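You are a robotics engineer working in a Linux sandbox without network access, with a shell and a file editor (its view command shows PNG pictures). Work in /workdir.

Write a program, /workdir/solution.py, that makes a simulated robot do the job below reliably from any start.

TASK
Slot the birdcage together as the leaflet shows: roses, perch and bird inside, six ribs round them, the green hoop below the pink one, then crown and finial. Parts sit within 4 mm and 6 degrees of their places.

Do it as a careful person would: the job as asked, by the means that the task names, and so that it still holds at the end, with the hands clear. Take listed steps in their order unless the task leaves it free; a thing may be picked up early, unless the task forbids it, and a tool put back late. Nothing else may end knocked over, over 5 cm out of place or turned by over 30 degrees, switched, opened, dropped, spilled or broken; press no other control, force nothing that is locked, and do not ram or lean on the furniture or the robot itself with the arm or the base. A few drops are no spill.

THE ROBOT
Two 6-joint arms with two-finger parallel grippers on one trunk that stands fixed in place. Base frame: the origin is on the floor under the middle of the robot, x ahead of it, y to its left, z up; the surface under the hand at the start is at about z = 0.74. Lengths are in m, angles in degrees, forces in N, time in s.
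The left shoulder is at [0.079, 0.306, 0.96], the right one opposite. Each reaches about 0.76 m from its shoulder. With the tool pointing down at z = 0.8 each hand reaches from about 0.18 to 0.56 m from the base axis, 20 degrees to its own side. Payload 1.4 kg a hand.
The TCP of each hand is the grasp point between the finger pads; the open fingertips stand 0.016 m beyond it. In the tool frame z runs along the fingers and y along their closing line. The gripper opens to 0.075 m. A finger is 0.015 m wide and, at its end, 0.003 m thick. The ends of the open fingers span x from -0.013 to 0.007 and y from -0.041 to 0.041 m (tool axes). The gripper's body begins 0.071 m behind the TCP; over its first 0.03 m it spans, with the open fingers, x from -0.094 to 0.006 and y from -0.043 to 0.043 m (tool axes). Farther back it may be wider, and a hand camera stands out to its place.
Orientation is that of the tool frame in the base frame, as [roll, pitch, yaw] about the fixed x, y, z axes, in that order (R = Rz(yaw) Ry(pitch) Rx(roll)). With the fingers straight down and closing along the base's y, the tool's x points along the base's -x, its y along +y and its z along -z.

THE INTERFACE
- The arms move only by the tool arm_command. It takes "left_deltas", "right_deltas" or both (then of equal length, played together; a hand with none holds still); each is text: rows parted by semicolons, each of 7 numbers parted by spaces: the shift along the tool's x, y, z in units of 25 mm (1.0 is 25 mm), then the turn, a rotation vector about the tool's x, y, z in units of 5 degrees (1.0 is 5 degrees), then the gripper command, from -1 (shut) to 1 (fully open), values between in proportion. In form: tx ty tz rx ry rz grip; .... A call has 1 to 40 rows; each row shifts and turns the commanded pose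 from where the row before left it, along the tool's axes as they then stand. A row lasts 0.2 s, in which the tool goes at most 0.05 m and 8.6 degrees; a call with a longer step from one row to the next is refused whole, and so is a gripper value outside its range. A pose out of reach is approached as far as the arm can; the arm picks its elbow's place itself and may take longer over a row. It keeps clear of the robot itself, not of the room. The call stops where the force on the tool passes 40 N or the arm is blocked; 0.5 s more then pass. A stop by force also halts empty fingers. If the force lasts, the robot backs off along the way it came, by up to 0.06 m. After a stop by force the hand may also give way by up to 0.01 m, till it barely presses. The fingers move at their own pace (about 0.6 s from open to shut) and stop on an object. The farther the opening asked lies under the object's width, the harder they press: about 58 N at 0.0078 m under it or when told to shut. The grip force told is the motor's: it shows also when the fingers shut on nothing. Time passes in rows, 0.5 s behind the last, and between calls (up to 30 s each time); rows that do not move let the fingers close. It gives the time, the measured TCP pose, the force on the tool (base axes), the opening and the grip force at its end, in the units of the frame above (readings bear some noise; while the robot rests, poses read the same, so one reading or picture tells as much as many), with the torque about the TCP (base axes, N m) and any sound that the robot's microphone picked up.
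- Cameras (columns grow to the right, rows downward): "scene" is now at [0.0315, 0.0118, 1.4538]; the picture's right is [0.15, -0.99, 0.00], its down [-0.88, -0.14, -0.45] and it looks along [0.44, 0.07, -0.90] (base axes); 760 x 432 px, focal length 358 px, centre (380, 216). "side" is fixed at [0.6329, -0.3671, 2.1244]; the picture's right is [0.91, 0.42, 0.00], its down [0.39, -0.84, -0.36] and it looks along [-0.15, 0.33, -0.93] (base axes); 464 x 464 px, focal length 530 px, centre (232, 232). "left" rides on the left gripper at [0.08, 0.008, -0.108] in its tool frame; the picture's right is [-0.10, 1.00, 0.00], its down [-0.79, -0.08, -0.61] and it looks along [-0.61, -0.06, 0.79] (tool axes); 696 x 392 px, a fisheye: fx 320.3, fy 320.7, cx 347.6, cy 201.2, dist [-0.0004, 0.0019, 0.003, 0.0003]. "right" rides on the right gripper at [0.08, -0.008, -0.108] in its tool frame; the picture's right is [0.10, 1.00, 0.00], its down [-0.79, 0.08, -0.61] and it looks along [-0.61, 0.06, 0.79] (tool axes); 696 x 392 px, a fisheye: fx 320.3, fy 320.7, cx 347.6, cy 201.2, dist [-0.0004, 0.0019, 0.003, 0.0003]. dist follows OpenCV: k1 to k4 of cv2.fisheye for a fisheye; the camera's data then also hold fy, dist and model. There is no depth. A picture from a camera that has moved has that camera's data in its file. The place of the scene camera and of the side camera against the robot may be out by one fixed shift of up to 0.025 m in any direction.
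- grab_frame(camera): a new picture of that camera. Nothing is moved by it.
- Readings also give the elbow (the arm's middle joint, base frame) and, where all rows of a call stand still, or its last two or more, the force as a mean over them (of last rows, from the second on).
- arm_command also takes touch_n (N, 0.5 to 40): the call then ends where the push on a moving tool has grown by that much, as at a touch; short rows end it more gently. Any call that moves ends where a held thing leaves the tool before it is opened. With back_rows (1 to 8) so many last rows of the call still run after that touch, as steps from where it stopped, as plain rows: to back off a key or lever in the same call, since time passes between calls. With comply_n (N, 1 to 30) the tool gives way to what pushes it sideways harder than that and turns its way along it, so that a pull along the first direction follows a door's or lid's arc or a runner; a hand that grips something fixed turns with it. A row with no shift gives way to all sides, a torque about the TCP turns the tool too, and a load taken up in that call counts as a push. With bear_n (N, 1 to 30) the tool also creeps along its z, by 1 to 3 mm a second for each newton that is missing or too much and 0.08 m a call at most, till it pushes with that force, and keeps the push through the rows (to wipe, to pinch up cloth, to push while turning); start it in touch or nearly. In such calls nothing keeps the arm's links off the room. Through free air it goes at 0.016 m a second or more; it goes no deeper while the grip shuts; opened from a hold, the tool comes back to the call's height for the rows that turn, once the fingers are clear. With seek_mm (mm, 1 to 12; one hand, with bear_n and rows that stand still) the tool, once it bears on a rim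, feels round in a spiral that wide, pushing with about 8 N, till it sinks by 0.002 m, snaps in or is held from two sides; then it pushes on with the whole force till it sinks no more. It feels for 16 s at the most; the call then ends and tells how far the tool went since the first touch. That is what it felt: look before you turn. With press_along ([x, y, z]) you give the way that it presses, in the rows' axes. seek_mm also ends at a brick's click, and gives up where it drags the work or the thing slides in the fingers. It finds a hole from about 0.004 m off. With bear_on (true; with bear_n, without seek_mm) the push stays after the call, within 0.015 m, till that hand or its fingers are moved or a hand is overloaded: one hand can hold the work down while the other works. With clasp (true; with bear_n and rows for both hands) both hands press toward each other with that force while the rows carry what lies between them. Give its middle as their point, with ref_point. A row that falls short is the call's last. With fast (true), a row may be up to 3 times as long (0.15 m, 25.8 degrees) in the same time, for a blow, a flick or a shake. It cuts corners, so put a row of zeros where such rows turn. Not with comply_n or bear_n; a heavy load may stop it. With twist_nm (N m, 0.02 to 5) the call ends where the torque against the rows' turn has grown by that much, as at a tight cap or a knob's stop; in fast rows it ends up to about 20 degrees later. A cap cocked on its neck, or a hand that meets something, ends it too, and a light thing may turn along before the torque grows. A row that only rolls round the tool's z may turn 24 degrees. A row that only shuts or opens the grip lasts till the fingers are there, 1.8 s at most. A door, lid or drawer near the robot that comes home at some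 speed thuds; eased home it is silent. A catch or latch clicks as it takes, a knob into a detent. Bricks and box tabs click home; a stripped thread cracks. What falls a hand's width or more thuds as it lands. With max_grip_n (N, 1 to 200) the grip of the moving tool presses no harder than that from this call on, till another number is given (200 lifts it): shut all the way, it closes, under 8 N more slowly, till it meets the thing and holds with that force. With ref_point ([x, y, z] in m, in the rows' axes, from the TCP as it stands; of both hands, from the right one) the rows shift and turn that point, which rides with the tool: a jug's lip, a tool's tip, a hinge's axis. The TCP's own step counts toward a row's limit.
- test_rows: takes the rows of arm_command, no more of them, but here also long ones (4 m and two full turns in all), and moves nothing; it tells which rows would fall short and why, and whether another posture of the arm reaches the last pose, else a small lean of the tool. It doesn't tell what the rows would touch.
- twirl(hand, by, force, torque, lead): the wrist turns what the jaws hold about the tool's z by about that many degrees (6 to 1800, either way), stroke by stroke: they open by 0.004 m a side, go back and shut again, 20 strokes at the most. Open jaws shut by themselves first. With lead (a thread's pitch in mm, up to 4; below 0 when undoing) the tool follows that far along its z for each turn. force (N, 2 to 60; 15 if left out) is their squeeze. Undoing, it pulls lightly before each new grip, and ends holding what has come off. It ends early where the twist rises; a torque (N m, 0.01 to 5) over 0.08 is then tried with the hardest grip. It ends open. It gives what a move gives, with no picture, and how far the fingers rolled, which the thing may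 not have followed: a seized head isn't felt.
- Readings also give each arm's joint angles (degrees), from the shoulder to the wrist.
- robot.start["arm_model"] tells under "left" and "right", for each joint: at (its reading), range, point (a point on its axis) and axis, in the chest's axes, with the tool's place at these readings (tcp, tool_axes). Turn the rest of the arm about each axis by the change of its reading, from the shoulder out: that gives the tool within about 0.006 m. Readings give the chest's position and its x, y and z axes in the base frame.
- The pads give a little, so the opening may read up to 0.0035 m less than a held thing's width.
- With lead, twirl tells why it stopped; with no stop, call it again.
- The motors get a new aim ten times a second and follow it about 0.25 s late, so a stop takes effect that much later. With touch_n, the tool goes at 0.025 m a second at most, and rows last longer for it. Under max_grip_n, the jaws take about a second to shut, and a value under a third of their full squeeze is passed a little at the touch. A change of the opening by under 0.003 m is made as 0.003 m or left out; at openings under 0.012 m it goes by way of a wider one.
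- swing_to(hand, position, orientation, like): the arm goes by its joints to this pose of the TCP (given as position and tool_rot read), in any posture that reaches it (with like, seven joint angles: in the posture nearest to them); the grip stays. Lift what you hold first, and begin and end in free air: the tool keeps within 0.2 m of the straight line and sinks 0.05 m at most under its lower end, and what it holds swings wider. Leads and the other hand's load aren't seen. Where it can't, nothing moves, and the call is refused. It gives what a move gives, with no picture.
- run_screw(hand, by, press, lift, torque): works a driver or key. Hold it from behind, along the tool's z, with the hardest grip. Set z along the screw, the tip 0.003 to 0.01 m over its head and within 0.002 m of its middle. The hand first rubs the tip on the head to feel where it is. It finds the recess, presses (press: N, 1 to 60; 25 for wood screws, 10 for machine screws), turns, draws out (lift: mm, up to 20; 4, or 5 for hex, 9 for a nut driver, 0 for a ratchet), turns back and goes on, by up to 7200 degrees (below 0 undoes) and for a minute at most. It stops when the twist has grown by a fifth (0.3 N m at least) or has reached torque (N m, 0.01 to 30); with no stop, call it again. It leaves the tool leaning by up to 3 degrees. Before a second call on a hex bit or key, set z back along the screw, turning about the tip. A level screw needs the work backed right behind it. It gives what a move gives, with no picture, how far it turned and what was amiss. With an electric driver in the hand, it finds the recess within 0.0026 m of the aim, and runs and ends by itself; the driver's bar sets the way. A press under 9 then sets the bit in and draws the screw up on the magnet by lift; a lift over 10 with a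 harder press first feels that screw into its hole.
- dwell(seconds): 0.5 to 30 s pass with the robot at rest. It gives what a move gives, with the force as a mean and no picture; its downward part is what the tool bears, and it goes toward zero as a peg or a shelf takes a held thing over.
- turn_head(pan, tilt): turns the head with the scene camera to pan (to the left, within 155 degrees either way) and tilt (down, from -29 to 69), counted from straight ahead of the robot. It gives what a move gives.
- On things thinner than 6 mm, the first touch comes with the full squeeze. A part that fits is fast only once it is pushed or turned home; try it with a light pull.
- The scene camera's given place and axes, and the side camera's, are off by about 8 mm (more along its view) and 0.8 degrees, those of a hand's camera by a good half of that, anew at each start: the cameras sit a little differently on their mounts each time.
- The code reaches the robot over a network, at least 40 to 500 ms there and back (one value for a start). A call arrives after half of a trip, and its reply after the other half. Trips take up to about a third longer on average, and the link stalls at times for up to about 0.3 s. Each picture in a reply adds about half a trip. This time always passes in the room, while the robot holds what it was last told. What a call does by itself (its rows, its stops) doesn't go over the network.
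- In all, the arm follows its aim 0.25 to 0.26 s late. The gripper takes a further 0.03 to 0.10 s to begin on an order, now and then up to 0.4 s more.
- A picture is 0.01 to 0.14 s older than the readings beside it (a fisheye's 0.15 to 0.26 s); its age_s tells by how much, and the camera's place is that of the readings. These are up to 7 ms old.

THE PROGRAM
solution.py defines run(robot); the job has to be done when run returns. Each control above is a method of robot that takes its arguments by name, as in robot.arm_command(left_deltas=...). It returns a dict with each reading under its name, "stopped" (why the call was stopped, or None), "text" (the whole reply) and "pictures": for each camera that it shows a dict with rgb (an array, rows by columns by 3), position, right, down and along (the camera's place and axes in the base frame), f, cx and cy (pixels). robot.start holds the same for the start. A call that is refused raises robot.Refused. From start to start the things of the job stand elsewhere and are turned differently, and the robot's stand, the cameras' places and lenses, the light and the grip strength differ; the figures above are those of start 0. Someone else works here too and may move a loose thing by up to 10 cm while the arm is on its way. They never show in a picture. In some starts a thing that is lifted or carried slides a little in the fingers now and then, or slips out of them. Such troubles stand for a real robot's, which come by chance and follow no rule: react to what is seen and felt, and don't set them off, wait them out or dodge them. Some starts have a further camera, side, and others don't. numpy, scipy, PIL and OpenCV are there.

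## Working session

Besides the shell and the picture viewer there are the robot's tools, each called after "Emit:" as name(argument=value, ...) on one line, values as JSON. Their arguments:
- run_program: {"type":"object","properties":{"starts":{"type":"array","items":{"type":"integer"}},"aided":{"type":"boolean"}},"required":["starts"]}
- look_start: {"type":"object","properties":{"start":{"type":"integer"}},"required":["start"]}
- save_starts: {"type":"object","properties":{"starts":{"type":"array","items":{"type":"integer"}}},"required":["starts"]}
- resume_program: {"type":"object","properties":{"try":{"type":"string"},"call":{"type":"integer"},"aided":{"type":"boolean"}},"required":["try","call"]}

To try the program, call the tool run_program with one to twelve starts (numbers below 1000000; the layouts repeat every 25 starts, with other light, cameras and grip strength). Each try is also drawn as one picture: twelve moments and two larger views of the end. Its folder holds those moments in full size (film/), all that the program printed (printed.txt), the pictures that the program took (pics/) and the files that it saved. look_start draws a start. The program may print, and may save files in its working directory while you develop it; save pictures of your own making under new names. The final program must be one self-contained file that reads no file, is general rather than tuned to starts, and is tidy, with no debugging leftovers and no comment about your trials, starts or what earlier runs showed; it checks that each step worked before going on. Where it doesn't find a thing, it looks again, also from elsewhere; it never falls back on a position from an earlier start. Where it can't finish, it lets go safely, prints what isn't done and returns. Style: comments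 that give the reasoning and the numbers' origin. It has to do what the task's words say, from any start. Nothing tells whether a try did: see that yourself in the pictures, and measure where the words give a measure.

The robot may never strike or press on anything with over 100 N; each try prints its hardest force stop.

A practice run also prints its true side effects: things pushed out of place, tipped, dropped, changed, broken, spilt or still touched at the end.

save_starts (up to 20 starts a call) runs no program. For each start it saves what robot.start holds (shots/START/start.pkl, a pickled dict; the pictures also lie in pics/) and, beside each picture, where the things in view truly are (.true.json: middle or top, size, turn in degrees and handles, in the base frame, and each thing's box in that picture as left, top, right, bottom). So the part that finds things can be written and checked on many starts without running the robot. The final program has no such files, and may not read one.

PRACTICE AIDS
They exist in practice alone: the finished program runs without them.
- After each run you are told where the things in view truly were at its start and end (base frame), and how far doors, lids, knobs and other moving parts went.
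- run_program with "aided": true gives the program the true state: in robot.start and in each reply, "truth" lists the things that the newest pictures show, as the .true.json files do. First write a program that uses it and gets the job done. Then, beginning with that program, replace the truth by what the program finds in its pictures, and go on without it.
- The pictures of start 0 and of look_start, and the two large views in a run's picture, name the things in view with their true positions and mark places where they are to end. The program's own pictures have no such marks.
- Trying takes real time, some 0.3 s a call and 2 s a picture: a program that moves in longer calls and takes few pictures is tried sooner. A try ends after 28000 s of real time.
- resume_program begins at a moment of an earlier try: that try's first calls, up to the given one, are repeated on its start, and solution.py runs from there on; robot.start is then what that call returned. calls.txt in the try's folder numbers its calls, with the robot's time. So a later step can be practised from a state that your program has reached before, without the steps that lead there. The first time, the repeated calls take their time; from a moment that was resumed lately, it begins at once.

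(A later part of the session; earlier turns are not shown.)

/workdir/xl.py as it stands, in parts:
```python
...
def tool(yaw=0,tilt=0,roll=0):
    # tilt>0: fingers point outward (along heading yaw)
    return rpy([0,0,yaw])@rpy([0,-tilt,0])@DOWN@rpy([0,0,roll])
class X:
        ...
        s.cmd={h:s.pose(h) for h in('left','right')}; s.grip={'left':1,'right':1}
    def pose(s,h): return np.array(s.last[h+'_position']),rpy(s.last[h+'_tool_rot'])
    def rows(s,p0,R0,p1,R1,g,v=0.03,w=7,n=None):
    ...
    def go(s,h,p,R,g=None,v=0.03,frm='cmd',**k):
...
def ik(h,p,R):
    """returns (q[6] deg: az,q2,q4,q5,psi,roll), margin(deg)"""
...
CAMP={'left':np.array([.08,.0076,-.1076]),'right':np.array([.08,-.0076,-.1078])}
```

```bash
cd /workdir; cat >> xl.py <<'E'
def view(h,T,R,d,up=25):
    """TCP so that T is at distance d from the camera, `up` deg above the picture centre"""
    a=np.radians(37.6-up); v=np.array([-np.sin(a),0,np.cos(a)])
    return np.array(T)-R@(CAMP[h]+d*v)
E
cat > tools/t2.py <<'E'
import sys; sys.path.insert(0,'/workdir')
from xl import *
np.set_printoptions(precision=3,suppress=True,linewidth=200)
V=[('right',[.435,-.08,.76],(30,15),.2,20),('right',[.435,-.08,.76],(60,30),.2,20),('right',[.435,-.08,.76],(0,5),.2,25),
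('right',[.445,-.267,.757],(0,5),.22,22),('right',[.445,-.446,.757],(0,5),.22,22),
('right',[.437,.065,.84],(75,55),.2,20),('right',[.437,.065,.89],(75,60),.17,20),('right',[.437,.065,.79],(75,40),.17,20),
('right',[.278,-.369,.756],(0,0),.15,20),('right',[.278,-.369,.756],(-30,35),.17,20),
('left',[.321,.088,.757],(-30,0),.15,20),('left',[.321,.088,.757],(-50,35),.17,20)]
for h,T,(y,t),d,up in V:
    R=tool(y,t);p=view(h,T,R,d,up);print(h,p,p+R@CAMP[h],ik(h,p,R))
E
python3 tools/t2.py
cat > solution.py <<'E'
import sys,os,time
sys.path.insert(0,'/workdir')
from xl import *
def run(robot):
    x=X(robot)
    def shot(h):
        t=time.time(); r=robot.grab_frame(camera=h); print('shot',h,'%.1f'%(time.time()-t),x.last[h+'_position'],x.last[h+'_tool_rot'])
    def V(h,T,yt,d,up):
        R=tool(*yt); x.go(h,view(h,T,R,d,up),R); x.last=robot.dwell(seconds=0.5); shot(h)
    x.go('right',[.33,-.3,1.0],tool(0,10)); shot('scene')
    V('right',[.445,-.446,.757],(0,5),.22,22)
    V('right',[.445,-.267,.757],(0,5),.22,22)
    V('right',[.435,-.08,.76],(0,5),.2,25)
    V('right',[.435,-.08,.76],(30,15),.2,20)
    V('right',[.435,-.08,.76],(60,30),.2,20)
    V('right',[.437,.065,.79],(75,40),.18,20)
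    V('right',[.437,.065,.84],(75,55),.2,20)
    V('right',[.437,.065,.89],(75,60),.18,20)
    x.go('right',[.5,-.12,.96],tool(20,30))
    for y,z in[(-.12,.93),(-.04,.93),(-.04,.86),(-.14,.86),(-.16,.99),(-.04,.99)]:
        x.go('right',[.58,y,z],tool(15,35)); x.last=robot.dwell(seconds=0.5); shot('right')
    x.go('right',[.4,-.2,.95],tool(0,15))
    V('right',[.278,-.369,.756],(0,0),.155,20)
    V('right',[.278,-.369,.756],(-30,30),.17,20)
    x.go('right',[.3,-.28,.85],tool(0,0))
    V('right',[.21,-.26,.756],(0,-10),.155,15)
    x.go('right',[.3,-.28,.95],tool(0,0))
    x.go('left',[.27,.15,.97],tool(-30,0))
    V('left',[.321,.088,.757],(-30,0),.155,20)
    V('left',[.321,.088,.757],(-60,30),.17,20)
    V('left',[.207,.13,.757],(-60,20),.17,20)
E
```

```text
right [ 0.429 -0.075  0.845] [ 0.342 -0.134  0.928] (array([31.41 , 35.992, 87.469, 41.543, -0.365,  1.362]), np.float64(46.45682584071414))
right [ 0.416 -0.097  0.842] [ 0.361 -0.208  0.895] (array([ 26.116,  22.913, 111.583,  19.895,  16.186, -30.182]), np.float64(63.416608203393))
right [ 0.464 -0.072  0.85 ] [ 0.375 -0.08   0.951] (array([27.73 , 53.52 , 55.576, 66.475, -2.324, 27.641]), np.float64(21.524684888597733))
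right [ 0.457 -0.259  0.863] [ 0.368 -0.267  0.963] (array([ 5.444, 36.765, 82.105, 56.152, -0.474,  5.423]), np.float64(31.84787939758162))
right [ 0.457 -0.438  0.863] [ 0.368 -0.446  0.963] (array([-17.997,  41.511,  74.131,  59.602,   1.543, -17.933]), np.float64(28.39781103396961))
right [0.415 0.012 0.904] [ 0.388 -0.119  0.9  ] (array([ 32.146,  20.15 , 112.482,   1.054,  33.858, -28.019]), np.float64(54.14239658834789))
right [0.421 0.035 0.942] [ 0.394 -0.095  0.927] (array([ 33.424,  18.877, 108.599,   0.185,  35.079, -23.92 ]), np.float64(52.92084395546404))
right [0.426 0.054 0.85 ] [ 0.4   -0.074  0.881] (array([ 39.245,  36.641,  91.733,  17.373,  22.061, -28.88 ]), np.float64(65.93881357019325))
right [ 0.313 -0.361  0.791] [ 0.233 -0.369  0.899] (array([-11.694,  22.127, 124.96 ,  32.912,   0.   , -11.694]), np.float64(50.03966147996957))
right [ 0.275 -0.359  0.817] [ 0.161 -0.301  0.859] (array([-10.01 , -17.443, 164.116,  -0.019, -11.308,  16.593]), np.float64(10.88397972011478))
left [0.347 0.064 0.792] [0.282 0.111 0.9  ] (array([-38.407,  41.721,  91.582,  46.697,   0.   ,  -8.407]), np.float64(41.30304676547384))
left [0.31  0.089 0.818] [0.234 0.191 0.86 ] (array([-37.967,   6.961, 142.829,  -4.195,  -6.868,   9.905]), np.float64(32.17050125123035))
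```

Emit:
run_program(starts=[9])

```text
start 9: the program crashed; ended at 1 s after 2 calls; force stops 0; side effects: none; picture: runs/005_start9/film.png
truly, at the start (base frame, m): small pink rose middle [0.226, -0.058, 0.762], turned 90.0 degrees; small pink rose middle [0.207, 0.13, 0.756], turned 26.0 degrees; small pink rose middle [0.214, -0.215, 0.756], turned -173.0 degrees; gilt perch middle [0.216, -0.263, 0.752], turned 98.0 degrees; blue wooden bird middle [0.321, 0.088, 0.757], turned 34.0 degrees; white cage rib middle [0.437, 0.295, 0.839], turned 180.0 degrees; white cage rib middle [0.437, 0.249, 0.839], turned 180.0 degrees; white cage rib middle [0.437, 0.203, 0.839], turned 180.0 degrees; white cage rib middle [0.437, 0.157, 0.839], turned 180.0 degrees; white cage rib middle [0.437, 0.111, 0.839], turned 180.0 degrees; white cage rib middle [0.437, 0.065, 0.839], turned 180.0 degrees; green hoop middle [0.445, -0.267, 0.757], turned -90.0 degrees; pink hoop middle [0.445, -0.446, 0.757], turned -90.0 degrees; gilt crown middle [0.278, -0.369, 0.756], turned 53.0 degrees; white finial middle [0.207, -0.3, 0.76], turned 20.0 degrees; birdcage floor middle [0.435, -0.08, 0.758], turned -90.0 degrees
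truly, at the end (base frame, m): small pink rose middle [0.226, -0.058, 0.762], turned 90.0 degrees; small pink rose middle [0.207, 0.13, 0.756], turned 26.0 degrees; small pink rose middle [0.214, -0.215, 0.756], turned -173.0 degrees; gilt perch middle [0.216, -0.263, 0.752], turned 98.0 degrees; blue wooden bird middle [0.321, 0.088, 0.757], turned 34.0 degrees; white cage rib middle [0.437, 0.295, 0.839], turned 180.0 degrees; white cage rib middle [0.437, 0.249, 0.839], turned 180.0 degrees; white cage rib middle [0.437, 0.203, 0.839], turned 180.0 degrees; white cage rib middle [0.437, 0.157, 0.839], turned 180.0 degrees; white cage rib middle [0.437, 0.111, 0.839], turned 180.0 degrees; white cage rib middle [0.437, 0.065, 0.839], turned 180.0 degrees; green hoop middle [0.445, -0.267, 0.757], turned -90.0 degrees; pink hoop middle [0.445, -0.446, 0.757], turned -90.0 degrees; gilt crown middle [0.278, -0.369, 0.756], turned 53.0 degrees; white finial middle [0.207, -0.3, 0.76], turned 20.0 degrees; birdcage floor middle [0.435, -0.08, 0.758], turned -90.0 degrees
right go [ 0.33 -0.3   1.  ] err mm [-0.9  0.8 -1.3] deg [ 0.1  0.2 -0.2] F [1.4, 0.6, 1.2] None [] 2.4s 1.2
Traceback (most recent call last):
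  File "solution.py", line 10, in run
    x.go('right',[.33,-.3,1.0],tool(0,10)); shot('scene')
                                            ~~~~^^^^^^^^^
  File "solution.py", line 7, in shot
    t=time.time(); r=robot.grab_frame(camera=h); print('shot',h,'%.1f'%(time.time()-t),x.last[h+'_position'],x.last[h+'_tool_rot'])
                                                                                       ~~~~~~^^^^^^^^^^^^^^^
KeyError: 'scene_position'
```

```bash
cd /workdir; python3 - <<'E'
s=open('xl.py').read()
s=s.replace("    def pose(s,h):","""    def shot(s,h,tag=''):
        t=time.time(); r=s.r.grab_frame(camera=h); s.n=getattr(s,'n',0)+1
        pickle.dump(dict(pic=r['pictures'][h],cam=h,tag=tag,read={k:v for k,v in s.last.items() if k!='pictures'},truth=r.get('truth')),open('shot%03d.pkl'%s.n,'wb'))
        print('shot',s.n,h,tag,'%.1fs'%(time.time()-t))
    def pose(s,h):""",1)
open('xl.py','w').write(s)
s=open('solution.py').read()
a=s.index("    def shot(h):"); b=s.index("    def V(")
s=s[:a]+"    shot=x.shot\n"+s[b:]
open('solution.py','w').write(s)
E
```

```text
(no output)
```

Emit:
run_program(starts=[9])

```text
start 9: the program ran to its end; ended at 72 s after 67 calls; force stops 0; side effects: none; picture: runs/006_start9/film.png
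truly, at the start (base frame, m): small pink rose middle [0.226, -0.058, 0.762], turned 90.0 degrees; small pink rose middle [0.207, 0.13, 0.756], turned 26.0 degrees; small pink rose middle [0.214, -0.215, 0.756], turned -173.0 degrees; gilt perch middle [0.216, -0.263, 0.752], turned 98.0 degrees; blue wooden bird middle [0.321, 0.088, 0.757], turned 34.0 degrees; white cage rib middle [0.437, 0.295, 0.839], turned 180.0 degrees; white cage rib middle [0.437, 0.249, 0.839], turned 180.0 degrees; white cage rib middle [0.437, 0.203, 0.839], turned 180.0 degrees; white cage rib middle [0.437, 0.157, 0.839], turned 180.0 degrees; white cage rib middle [0.437, 0.111, 0.839], turned 180.0 degrees; white cage rib middle [0.437, 0.065, 0.839], turned 180.0 degrees; green hoop middle [0.445, -0.267, 0.757], turned -90.0 degrees; pink hoop middle [0.445, -0.446, 0.757], turned -90.0 degrees; gilt crown middle [0.278, -0.369, 0.756], turned 53.0 degrees; white finial middle [0.207, -0.3, 0.76], turned 20.0 degrees; birdcage floor middle [0.435, -0.08, 0.758], turned -90.0 degrees
truly, at the end (base frame, m): small pink rose middle [0.224, -0.059, 0.762], turned 90.0 degrees; small pink rose middle [0.207, 0.13, 0.756], turned 26.0 degrees; small pink rose middle [0.214, -0.215, 0.756], turned -173.0 degrees; gilt perch middle [0.215, -0.265, 0.752], turned 98.0 degrees; blue wooden bird middle [0.319, 0.087, 0.757], turned 34.0 degrees; white cage rib middle [0.434, 0.294, 0.839], turned -180.0 degrees; white cage rib middle [0.434, 0.248, 0.839], turned -180.0 degrees; white cage rib middle [0.435, 0.202, 0.839], turned -180.0 degrees; white cage rib middle [0.435, 0.156, 0.839], turned -180.0 degrees; white cage rib middle [0.435, 0.11, 0.839], turned -180.0 degrees;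 white cage rib middle [0.435, 0.064, 0.839], turned -180.0 degrees; green hoop middle [0.444, -0.268, 0.757], turned -90.0 degrees; pink hoop middle [0.444, -0.447, 0.757], turned -90.0 degrees; gilt crown middle [0.277, -0.37, 0.756], turned 53.0 degrees; white finial middle [0.207, -0.3, 0.76], turned 20.0 degrees; teal craft board middle [0.399, -0.081, 0.753], turned -90.0 degrees
0.2  0. ] F [-2.9, -2.9, 0.2] None [] 3.6s 19.1
shot 7 right  2.0s
right go [0.415  0.0122 0.9035] err mm [ 0.3 -0.5 -0.3] deg [-0.2  0.2 -0.1] F [2.5, 1.4, -0.8] None [] 2.8s 21.7
shot 8 right  2.2s
right go [0.4187 0.026  0.944 ] err mm [ 0.3 -0.4 -1.3] deg [-0.2  0.2 -0.1] F [-1.7, -0.6, -0.8] None [] 2.6s 24.1
shot 9 right  2.6s
right go [ 0.5  -0.12  0.96] err mm [1.  0.6 0.1] deg [0.1 0.  0.2] F [-3.2, -0.5, -1.5] None [] 4.9s 27.8
right go [ 0.58 -0.12  0.93] err mm [-0.6  0.8  0.5] deg [0.1 0.1 0.4] F [-5.1, -1.6, -0.6] None [] 2.5s 29.1
shot 10 right  1.9s
right go [ 0.58 -0.04  0.93] err mm [-0.2  2.   0.7] deg [0.2 0.  0.3] F [-5.6, -2.2, -0.8] None [] 2.3s 31.6
shot 11 right  1.9s
right go [ 0.58 -0.04  0.86] err mm [-0.3  1.4  3.2] deg [0.1 0.2 0.2] F [1.5, 1.3, 0.6] None [] 2.6s 34.2
shot 12 right  2.0s
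right go [ 0.58 -0.14  0.86] err mm [-1.3  0.3 -1.4] deg [-0.2  0.2 -0.2] F [3.2, 0.4, -1.0] None [] 3.2s 37.0
shot 13 right  1.8s
right go [ 0.58 -0.16  0.99] err mm [-0.6 -0.8 -0.6] deg [-0.1 -0.2 -0.2] F [-4.4, -0.4, -2.0] None [] 3.6s 39.9
shot 14 right  2.3s
right go [ 0.58 -0.04  0.99] err mm [  0.3 -19.5  -0.4] deg [ 0.2 -0.6  0.2] F [-2.1, -1.9, -0.3] None [] 2.9s 42.7
shot 15 right  1.9s
right go [ 0.4  -0.2   0.95] err mm [ -1.2 -20.9   0. ] deg [-0.1 -0.1 -0. ] F [2.0, 0.8, 0.4] None [] 5.2s 46.5
right go [ 0.3111 -0.3614  0.7959] err mm [ -2.  -20.6  -2.1] deg [ 0.1 -0.1 -0.4] F [-1.4, -0.2, 0.6] None [] 5.5s 48.9
shot 16 right  1.9s
right go [ 0.2798 -0.3612  0.8173] err mm [ -0.9 -20.1  -2.1] deg [0.2 0.  0.2] F [1.1, -0.6, -1.0] None [] 4.3s 52.3
shot 17 right  2.2s
right go [ 0.3  -0.28  0.85] err mm [ -2.5 -21.1  -1.7] deg [-0.   0.  -0.5] F [-1.9, 0.0, -0.8] None [] 4.4s 55.7
right go [ 0.2363 -0.2524  0.7872] err mm [ -1.1 -21.3   0.7] deg [ 0.  -0.1  0.1] F [-0.4, 0.6, 1.1] None [] 3.1s 57.1
shot 18 right  2.9s
right go [ 0.3  -0.28  0.95] err mm [ -0.3 -20.4  -1.3] deg [ 0.3  0.1 -0.1] F [-1.6, 0.5, -0.6] None [] 4.1s 60.3
left go [0.27 0.15 0.97] err mm [ 0.  -0.7 -1. ] deg [-0.1 -0.1 -0. ] F [-2.5, 1.2, -0.2] None [] 5.2s 62.7
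left go [0.3459 0.0649 0.7971] err mm [-10.   11.4  15.6] deg [3.7 1.4 1.8] F [-14.8, 5.3, 28.1] None [] 6.0s 64.8
shot 19 left  2.7s
left go [0.3132 0.0863 0.8184] err mm [ 1.  -0.8 -0.9] deg [ 0.3 -0.2  0.2] F [0.7, -1.1, -0.8] None [] 12.0s 68.1
shot 20 left  2.2s
left go [0.2045 0.1191 0.8179] err mm [22.7 -6.5 -0.1] deg [-2.4 -0.8 -0.1] F [0.9, -1.8, -0.4] None [] 3.2s 70.9
shot 21 left  2.1s
```

```bash
cd /workdir; cat > tools/mont.py <<'E'
import sys,cv2,pickle,numpy as np
# mont.py out run cols scale n n n   (hand pictures are turned upright)
out,run,cols,sc=sys.argv[1],sys.argv[2],int(sys.argv[3]),float(sys.argv[4]); ims=[]
for n in sys.argv[5:]:
    d=pickle.load(open(f'{run}/shot{int(n):03d}.pkl','rb')); im=d['pic']['rgb'][:,:,::-1]
    if d['cam'] in('left','right'): im=im[::-1,::-1]
    im=cv2.resize(np.ascontiguousarray(im),(int(696*sc),int(392*sc)),interpolation=cv2.INTER_CUBIC)
    cv2.putText(im,f"{n} {d.get('tag','')}",(5,18),0,.6,(0,255,255),2); ims.append(im)
while len(ims)%cols: ims.append(ims[0]*0)
cv2.imwrite(out,np.vstack([np.hstack(ims[i:i+cols]) for i in range(0,len(ims),cols)]))
E
python3 tools/mont.py v/a.png runs/006_start9 2 1.3 10 11 12 13 14 15; python3 tools/mont.py v/b.png runs/006_start9 2 1.3 2 3 4 5 6 7
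```

```text
(no output)
```

View /workdir/v/a.png

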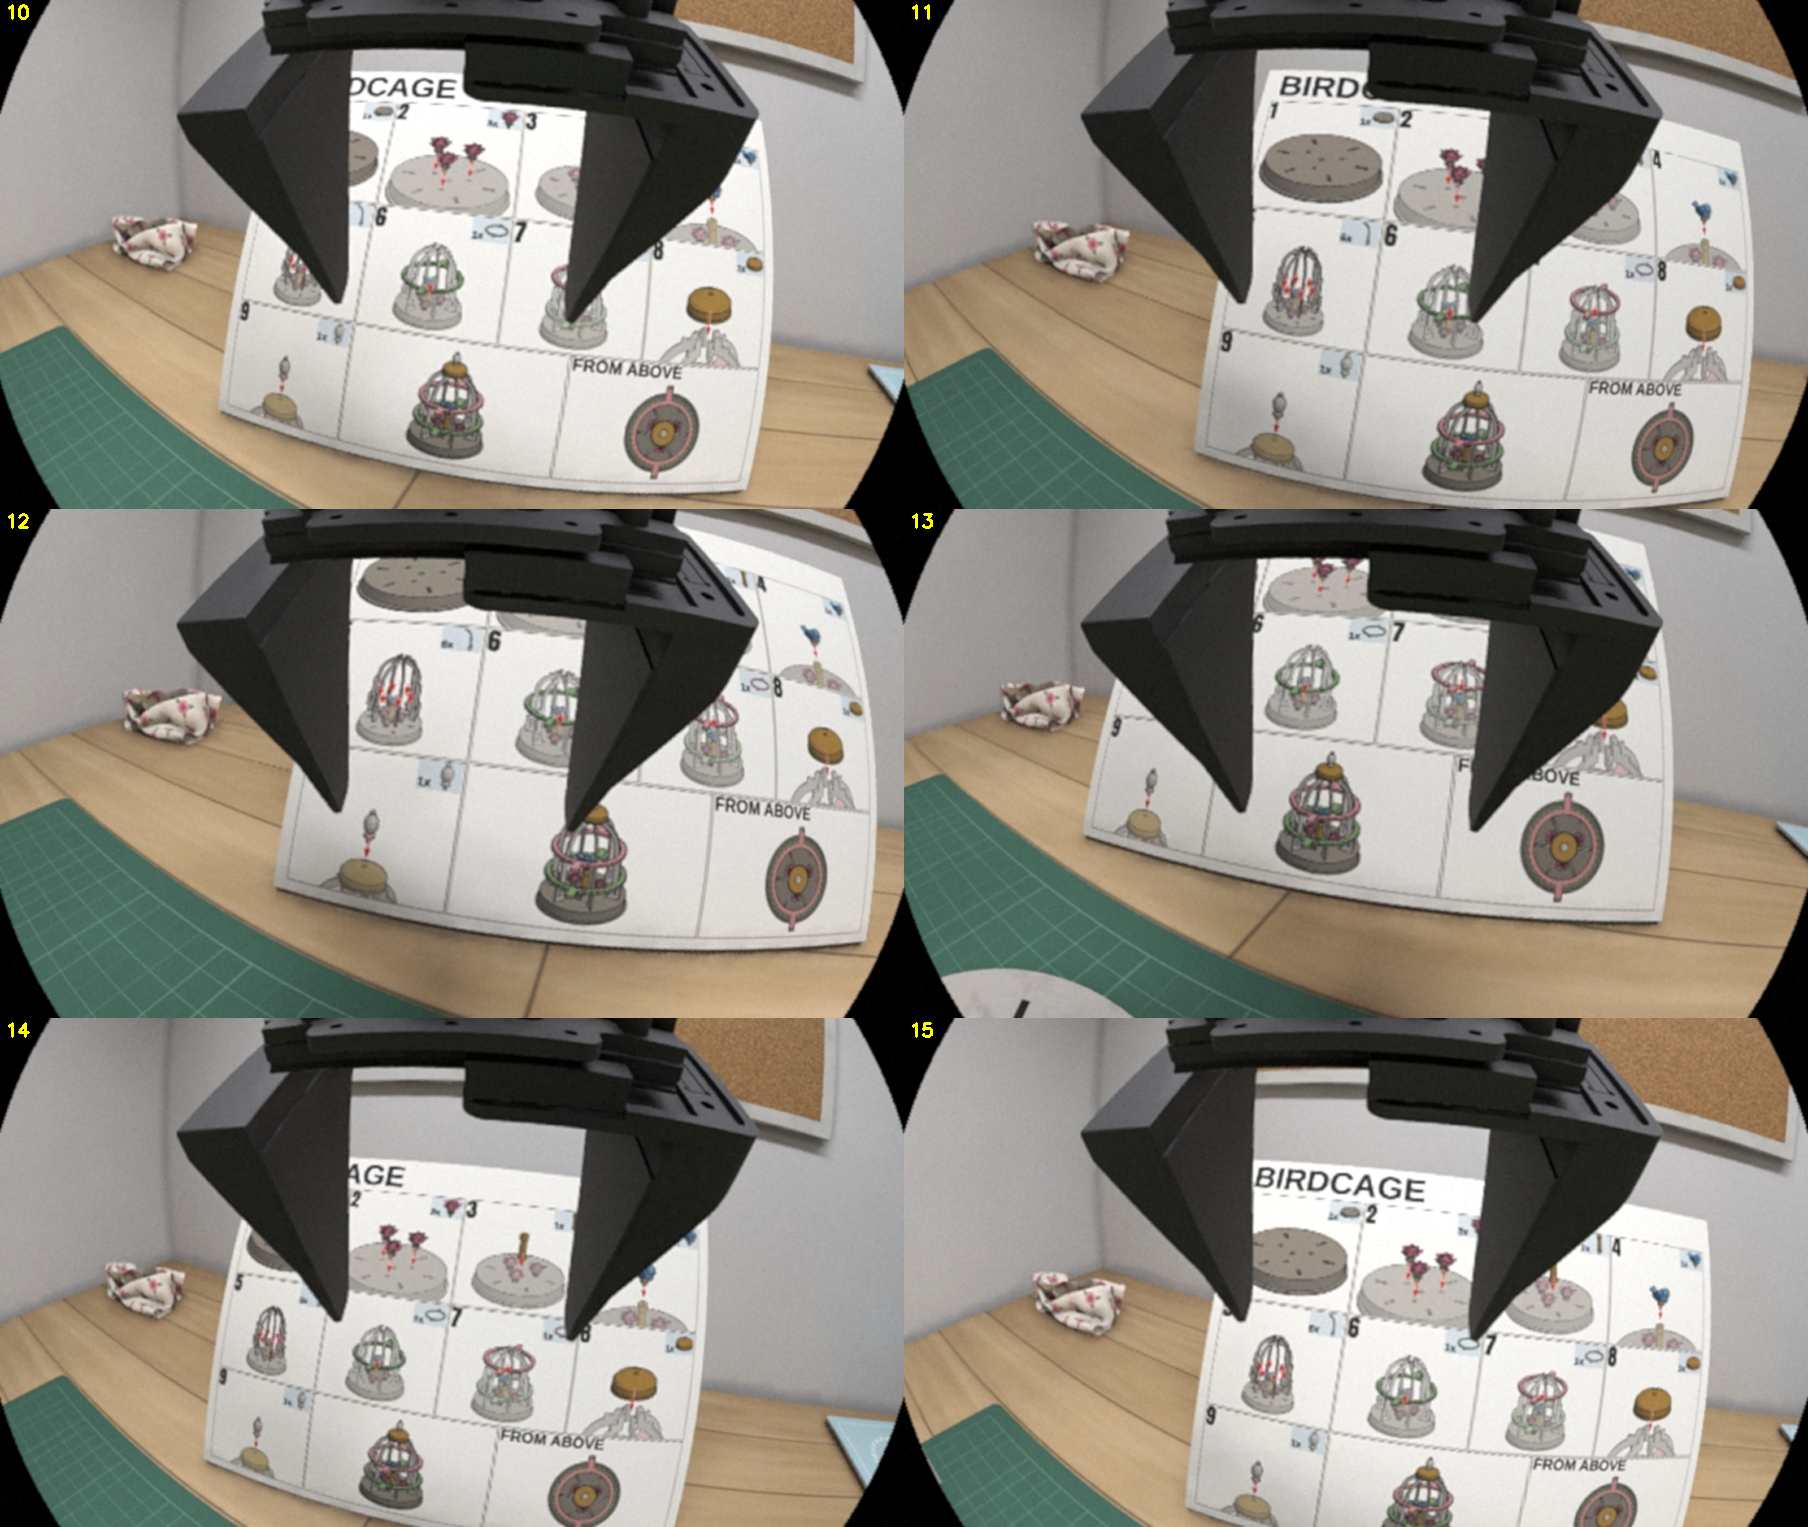

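View /workdir/v/b.png

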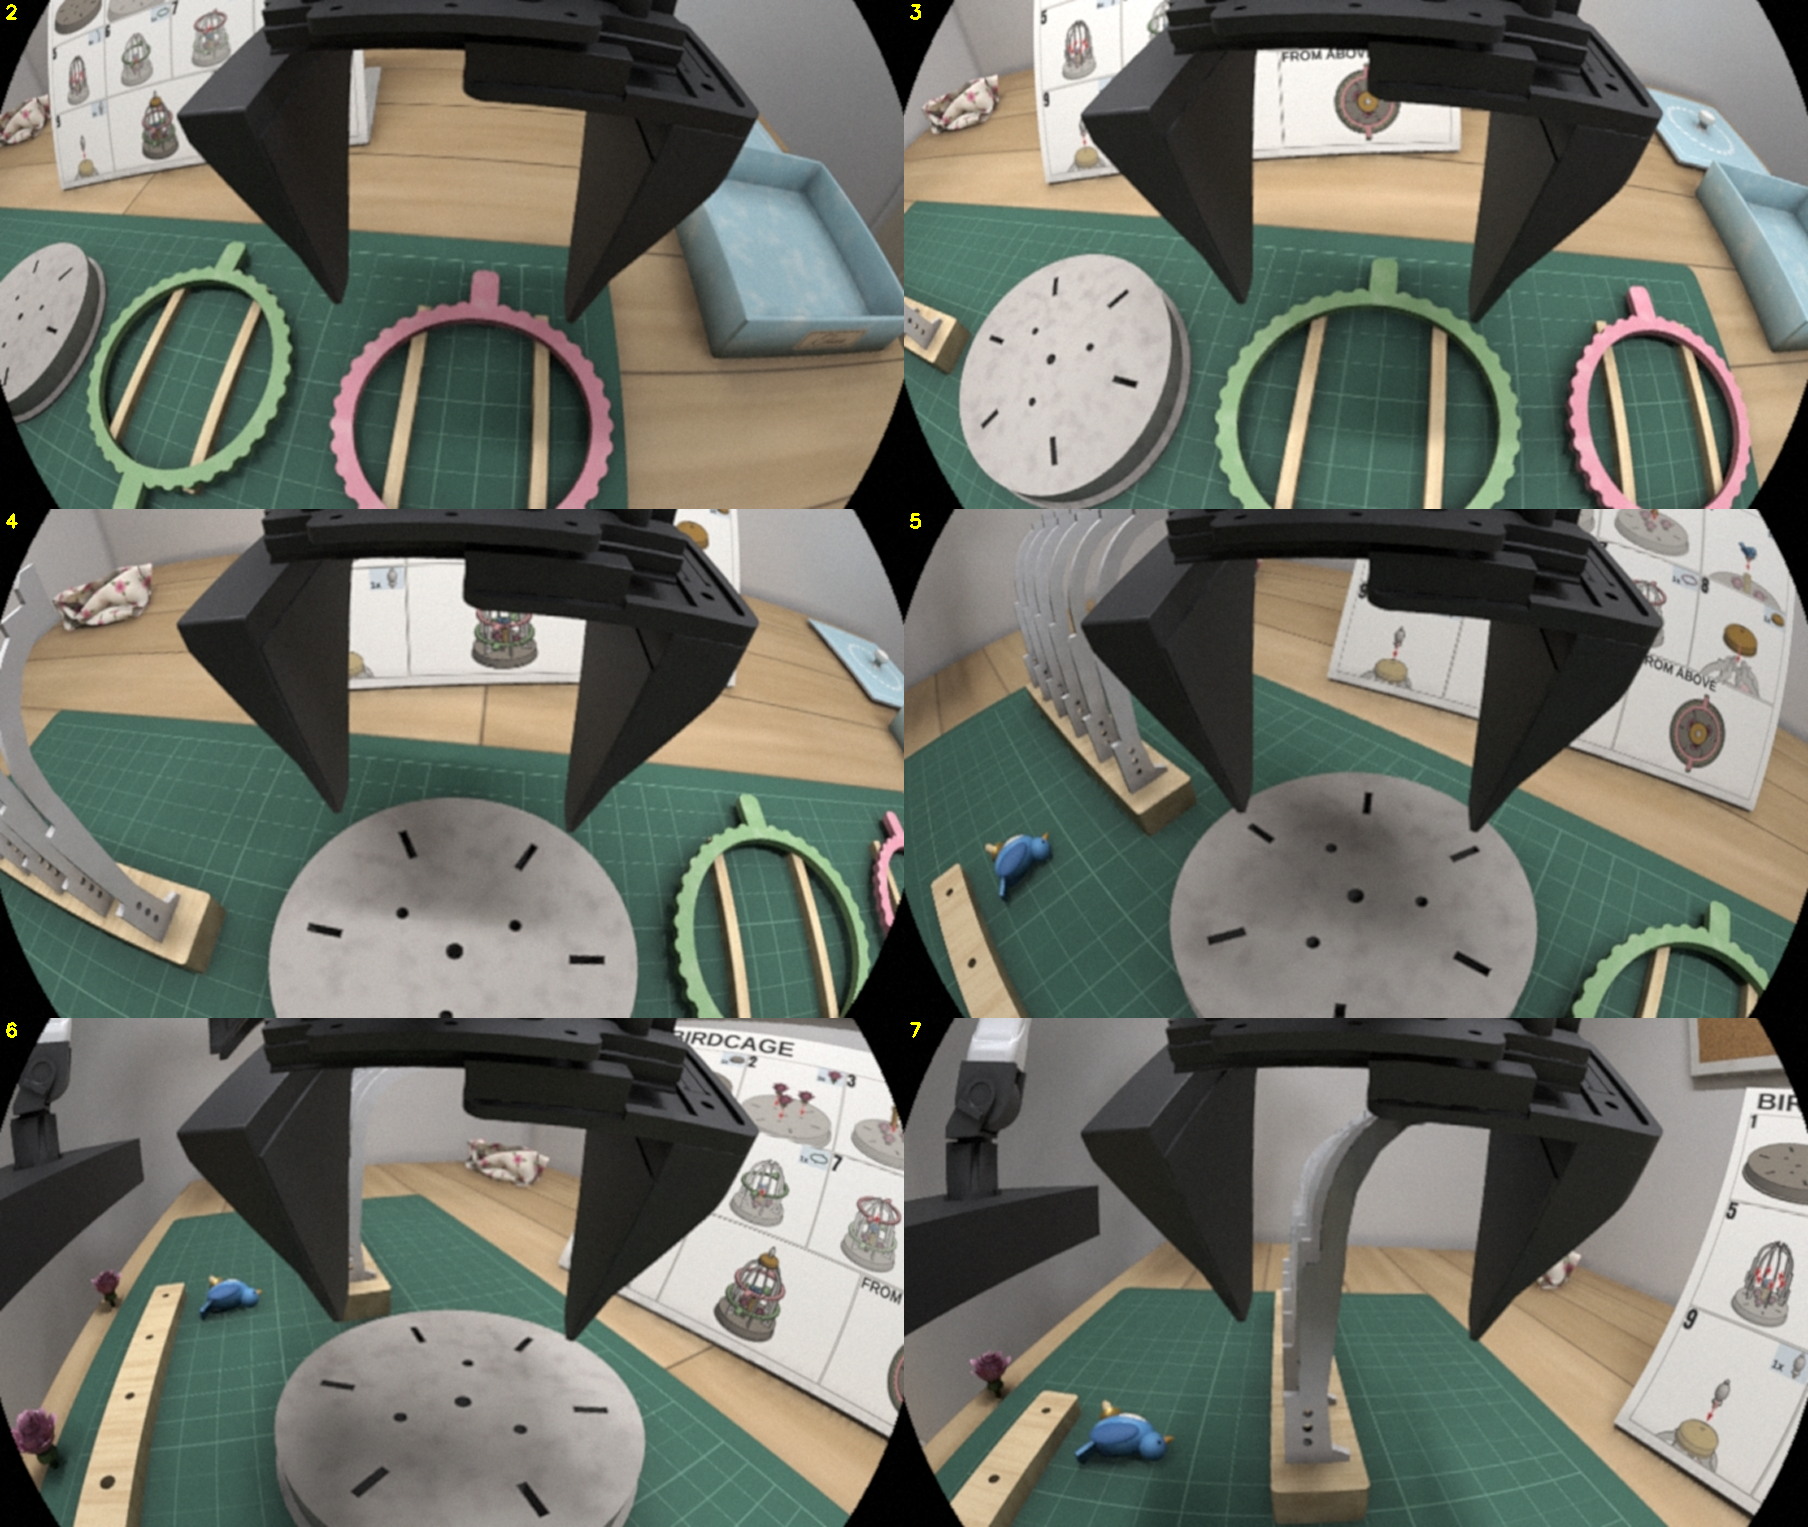

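```bash
cd /workdir; python3 tools/mont.py v/a.png runs/006_start9 2 1.2 8 9 16 17 18 19 20 21
```

```text
(no output)
```

View /workdir/v/a.png

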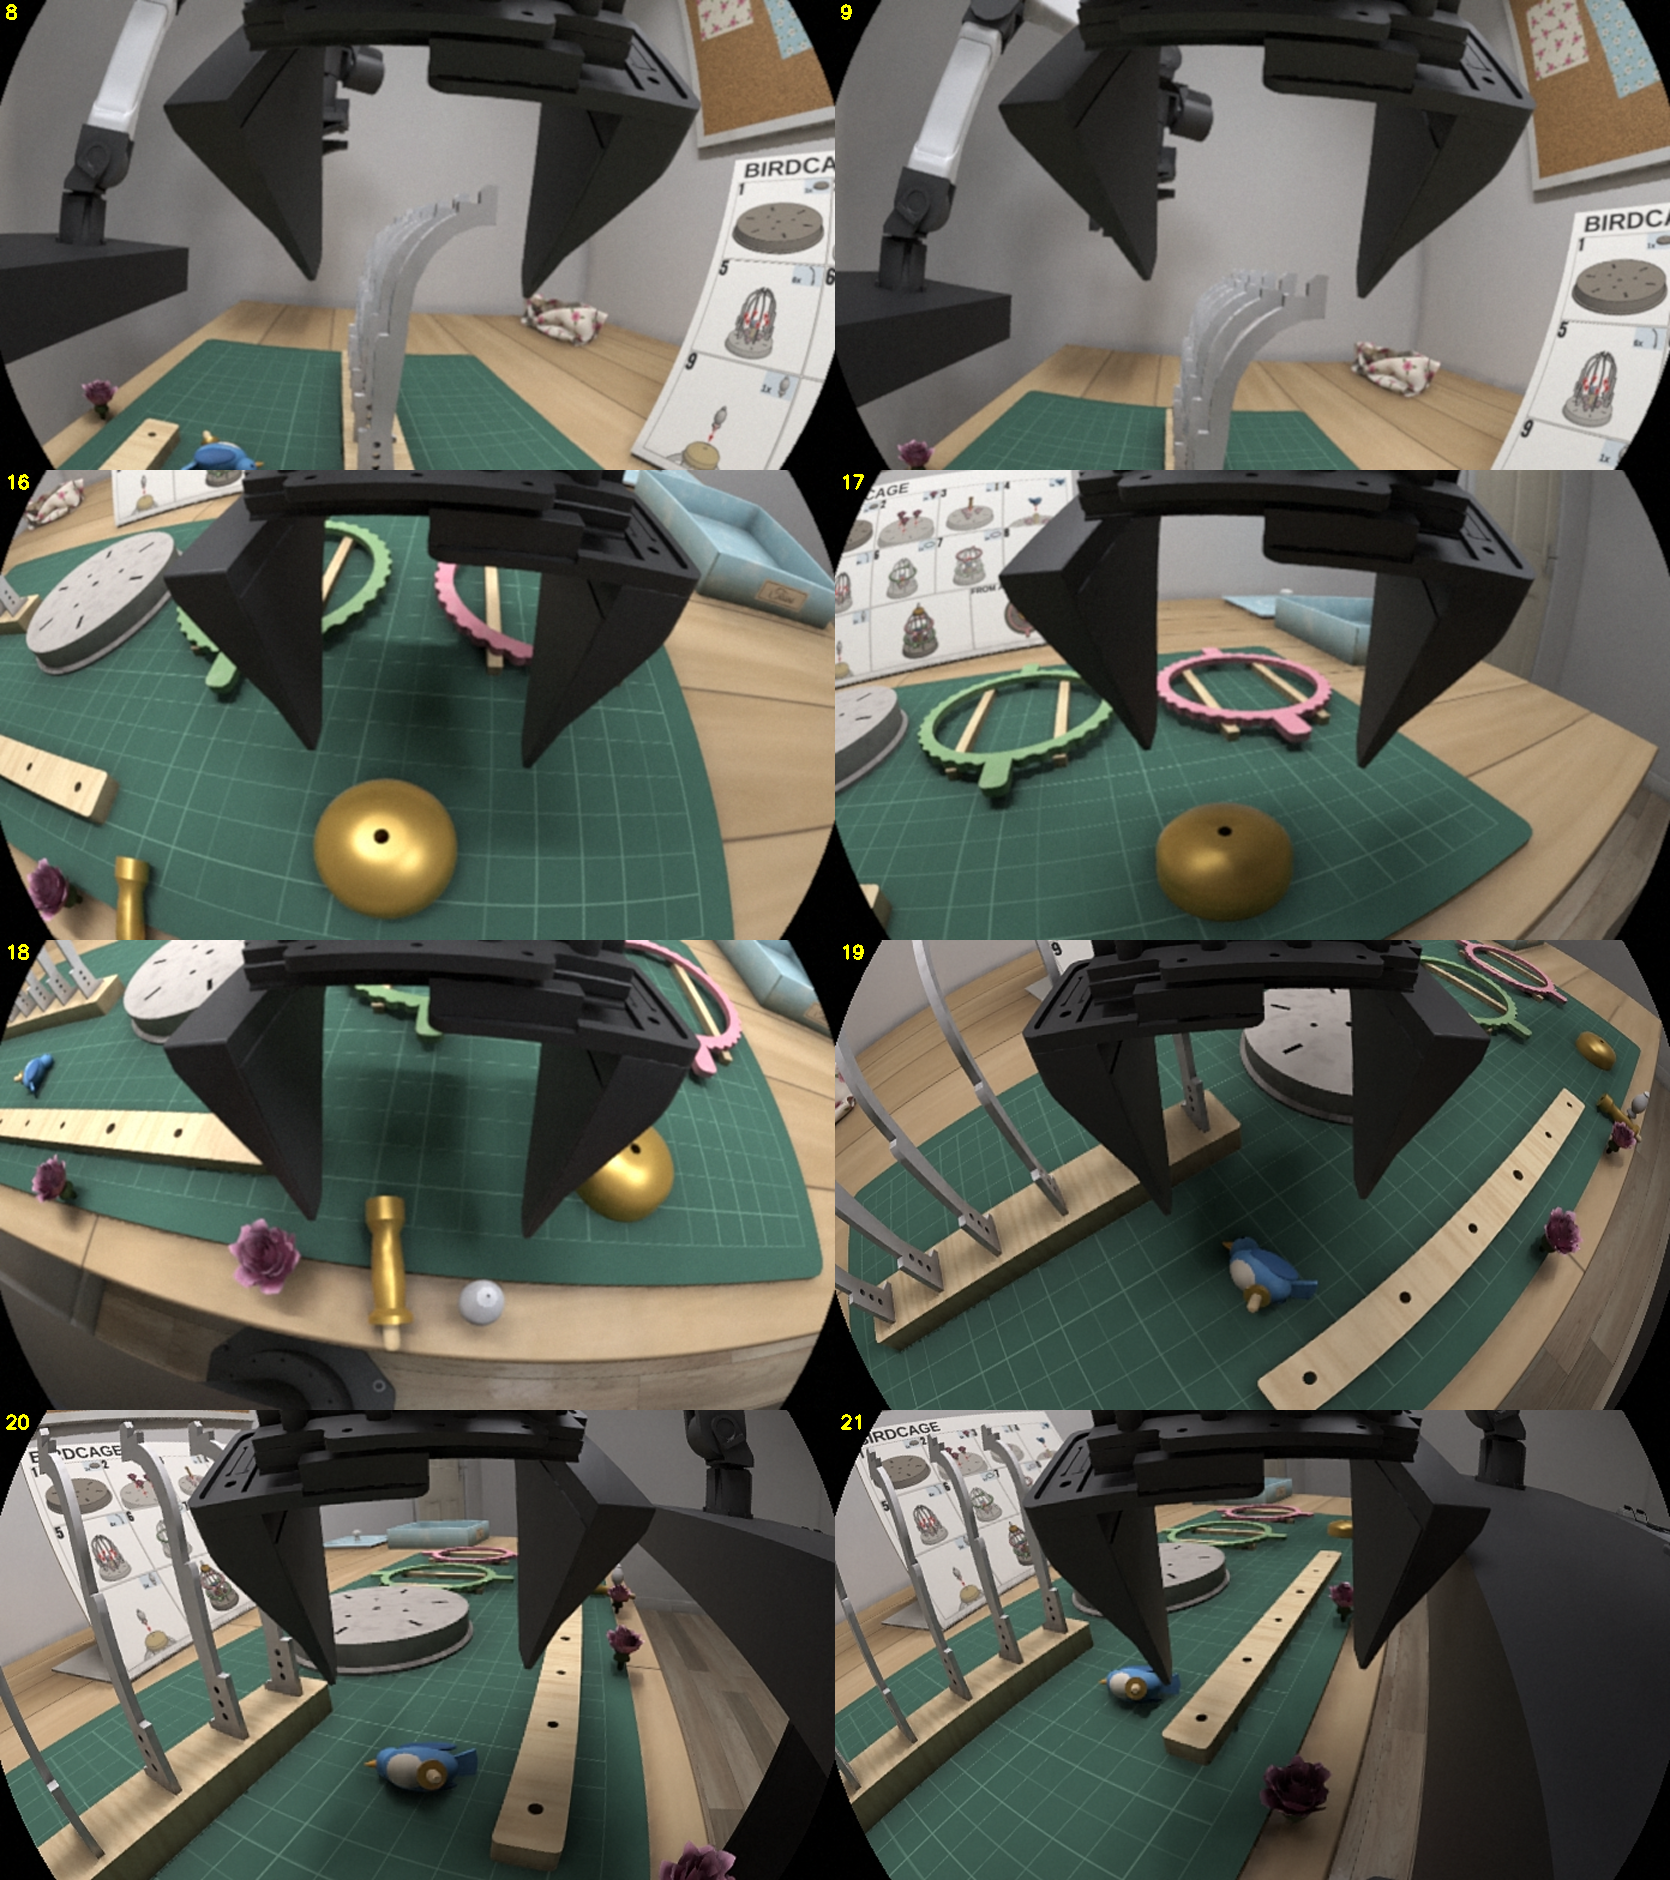

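```bash
cd /workdir; cat > tools/crop.py <<'E'
import sys,cv2,pickle,numpy as np
# crop.py out cols size  run:n:cx:cy:half ...  (coordinates in the upright picture)
out,cols,S=sys.argv[1],int(sys.argv[2]),int(sys.argv[3]); ims=[]
import glob
for a in sys.argv[4:]:
    run,n,cx,cy,h=a.split(':'); cx,cy,h=float(cx),float(cy),float(h)
    run=glob.glob(f'/workdir/runs/{int(run):03d}_*')[0] if run.isdigit() else run
    d=pickle.load(open(f'{run}/shot{int(n):03d}.pkl','rb')); im=d['pic']['rgb'][:,:,::-1]
    if d['cam'] in('left','right'): im=im[::-1,::-1]
    k=2*h/S; M=np.array([[k,0,cx-h],[0,k,cy-h]])
    c=cv2.warpAffine(np.ascontiguousarray(im),M,(S,S),flags=cv2.INTER_CUBIC|cv2.WARP_INVERSE_MAP)
    c=(255*(c/255.)**0.8).astype(np.uint8)
    cv2.putText(c,n,(5,18),0,.6,(0,255,255),1); ims.append(c)
while len(ims)%cols: ims.append(ims[0]*0)
cv2.imwrite(out,np.vstack([np.hstack(ims[i:i+cols]) for i in range(0,len(ims),cols)]))
E
python3 tools/crop.py v/a.png 4 380 6:18:350:280:75 6:19:362:278:50 6:20:350:297:55 6:7:170:320:50 6:6:30:322:35 6:21:385:325:45 6:8:365:190:65 6:7:312:310:50 6:13:335:235:55 6:13:508:260:55 6:15:580:215:40 6:12:280:215:45
```

```text
(no output)
```

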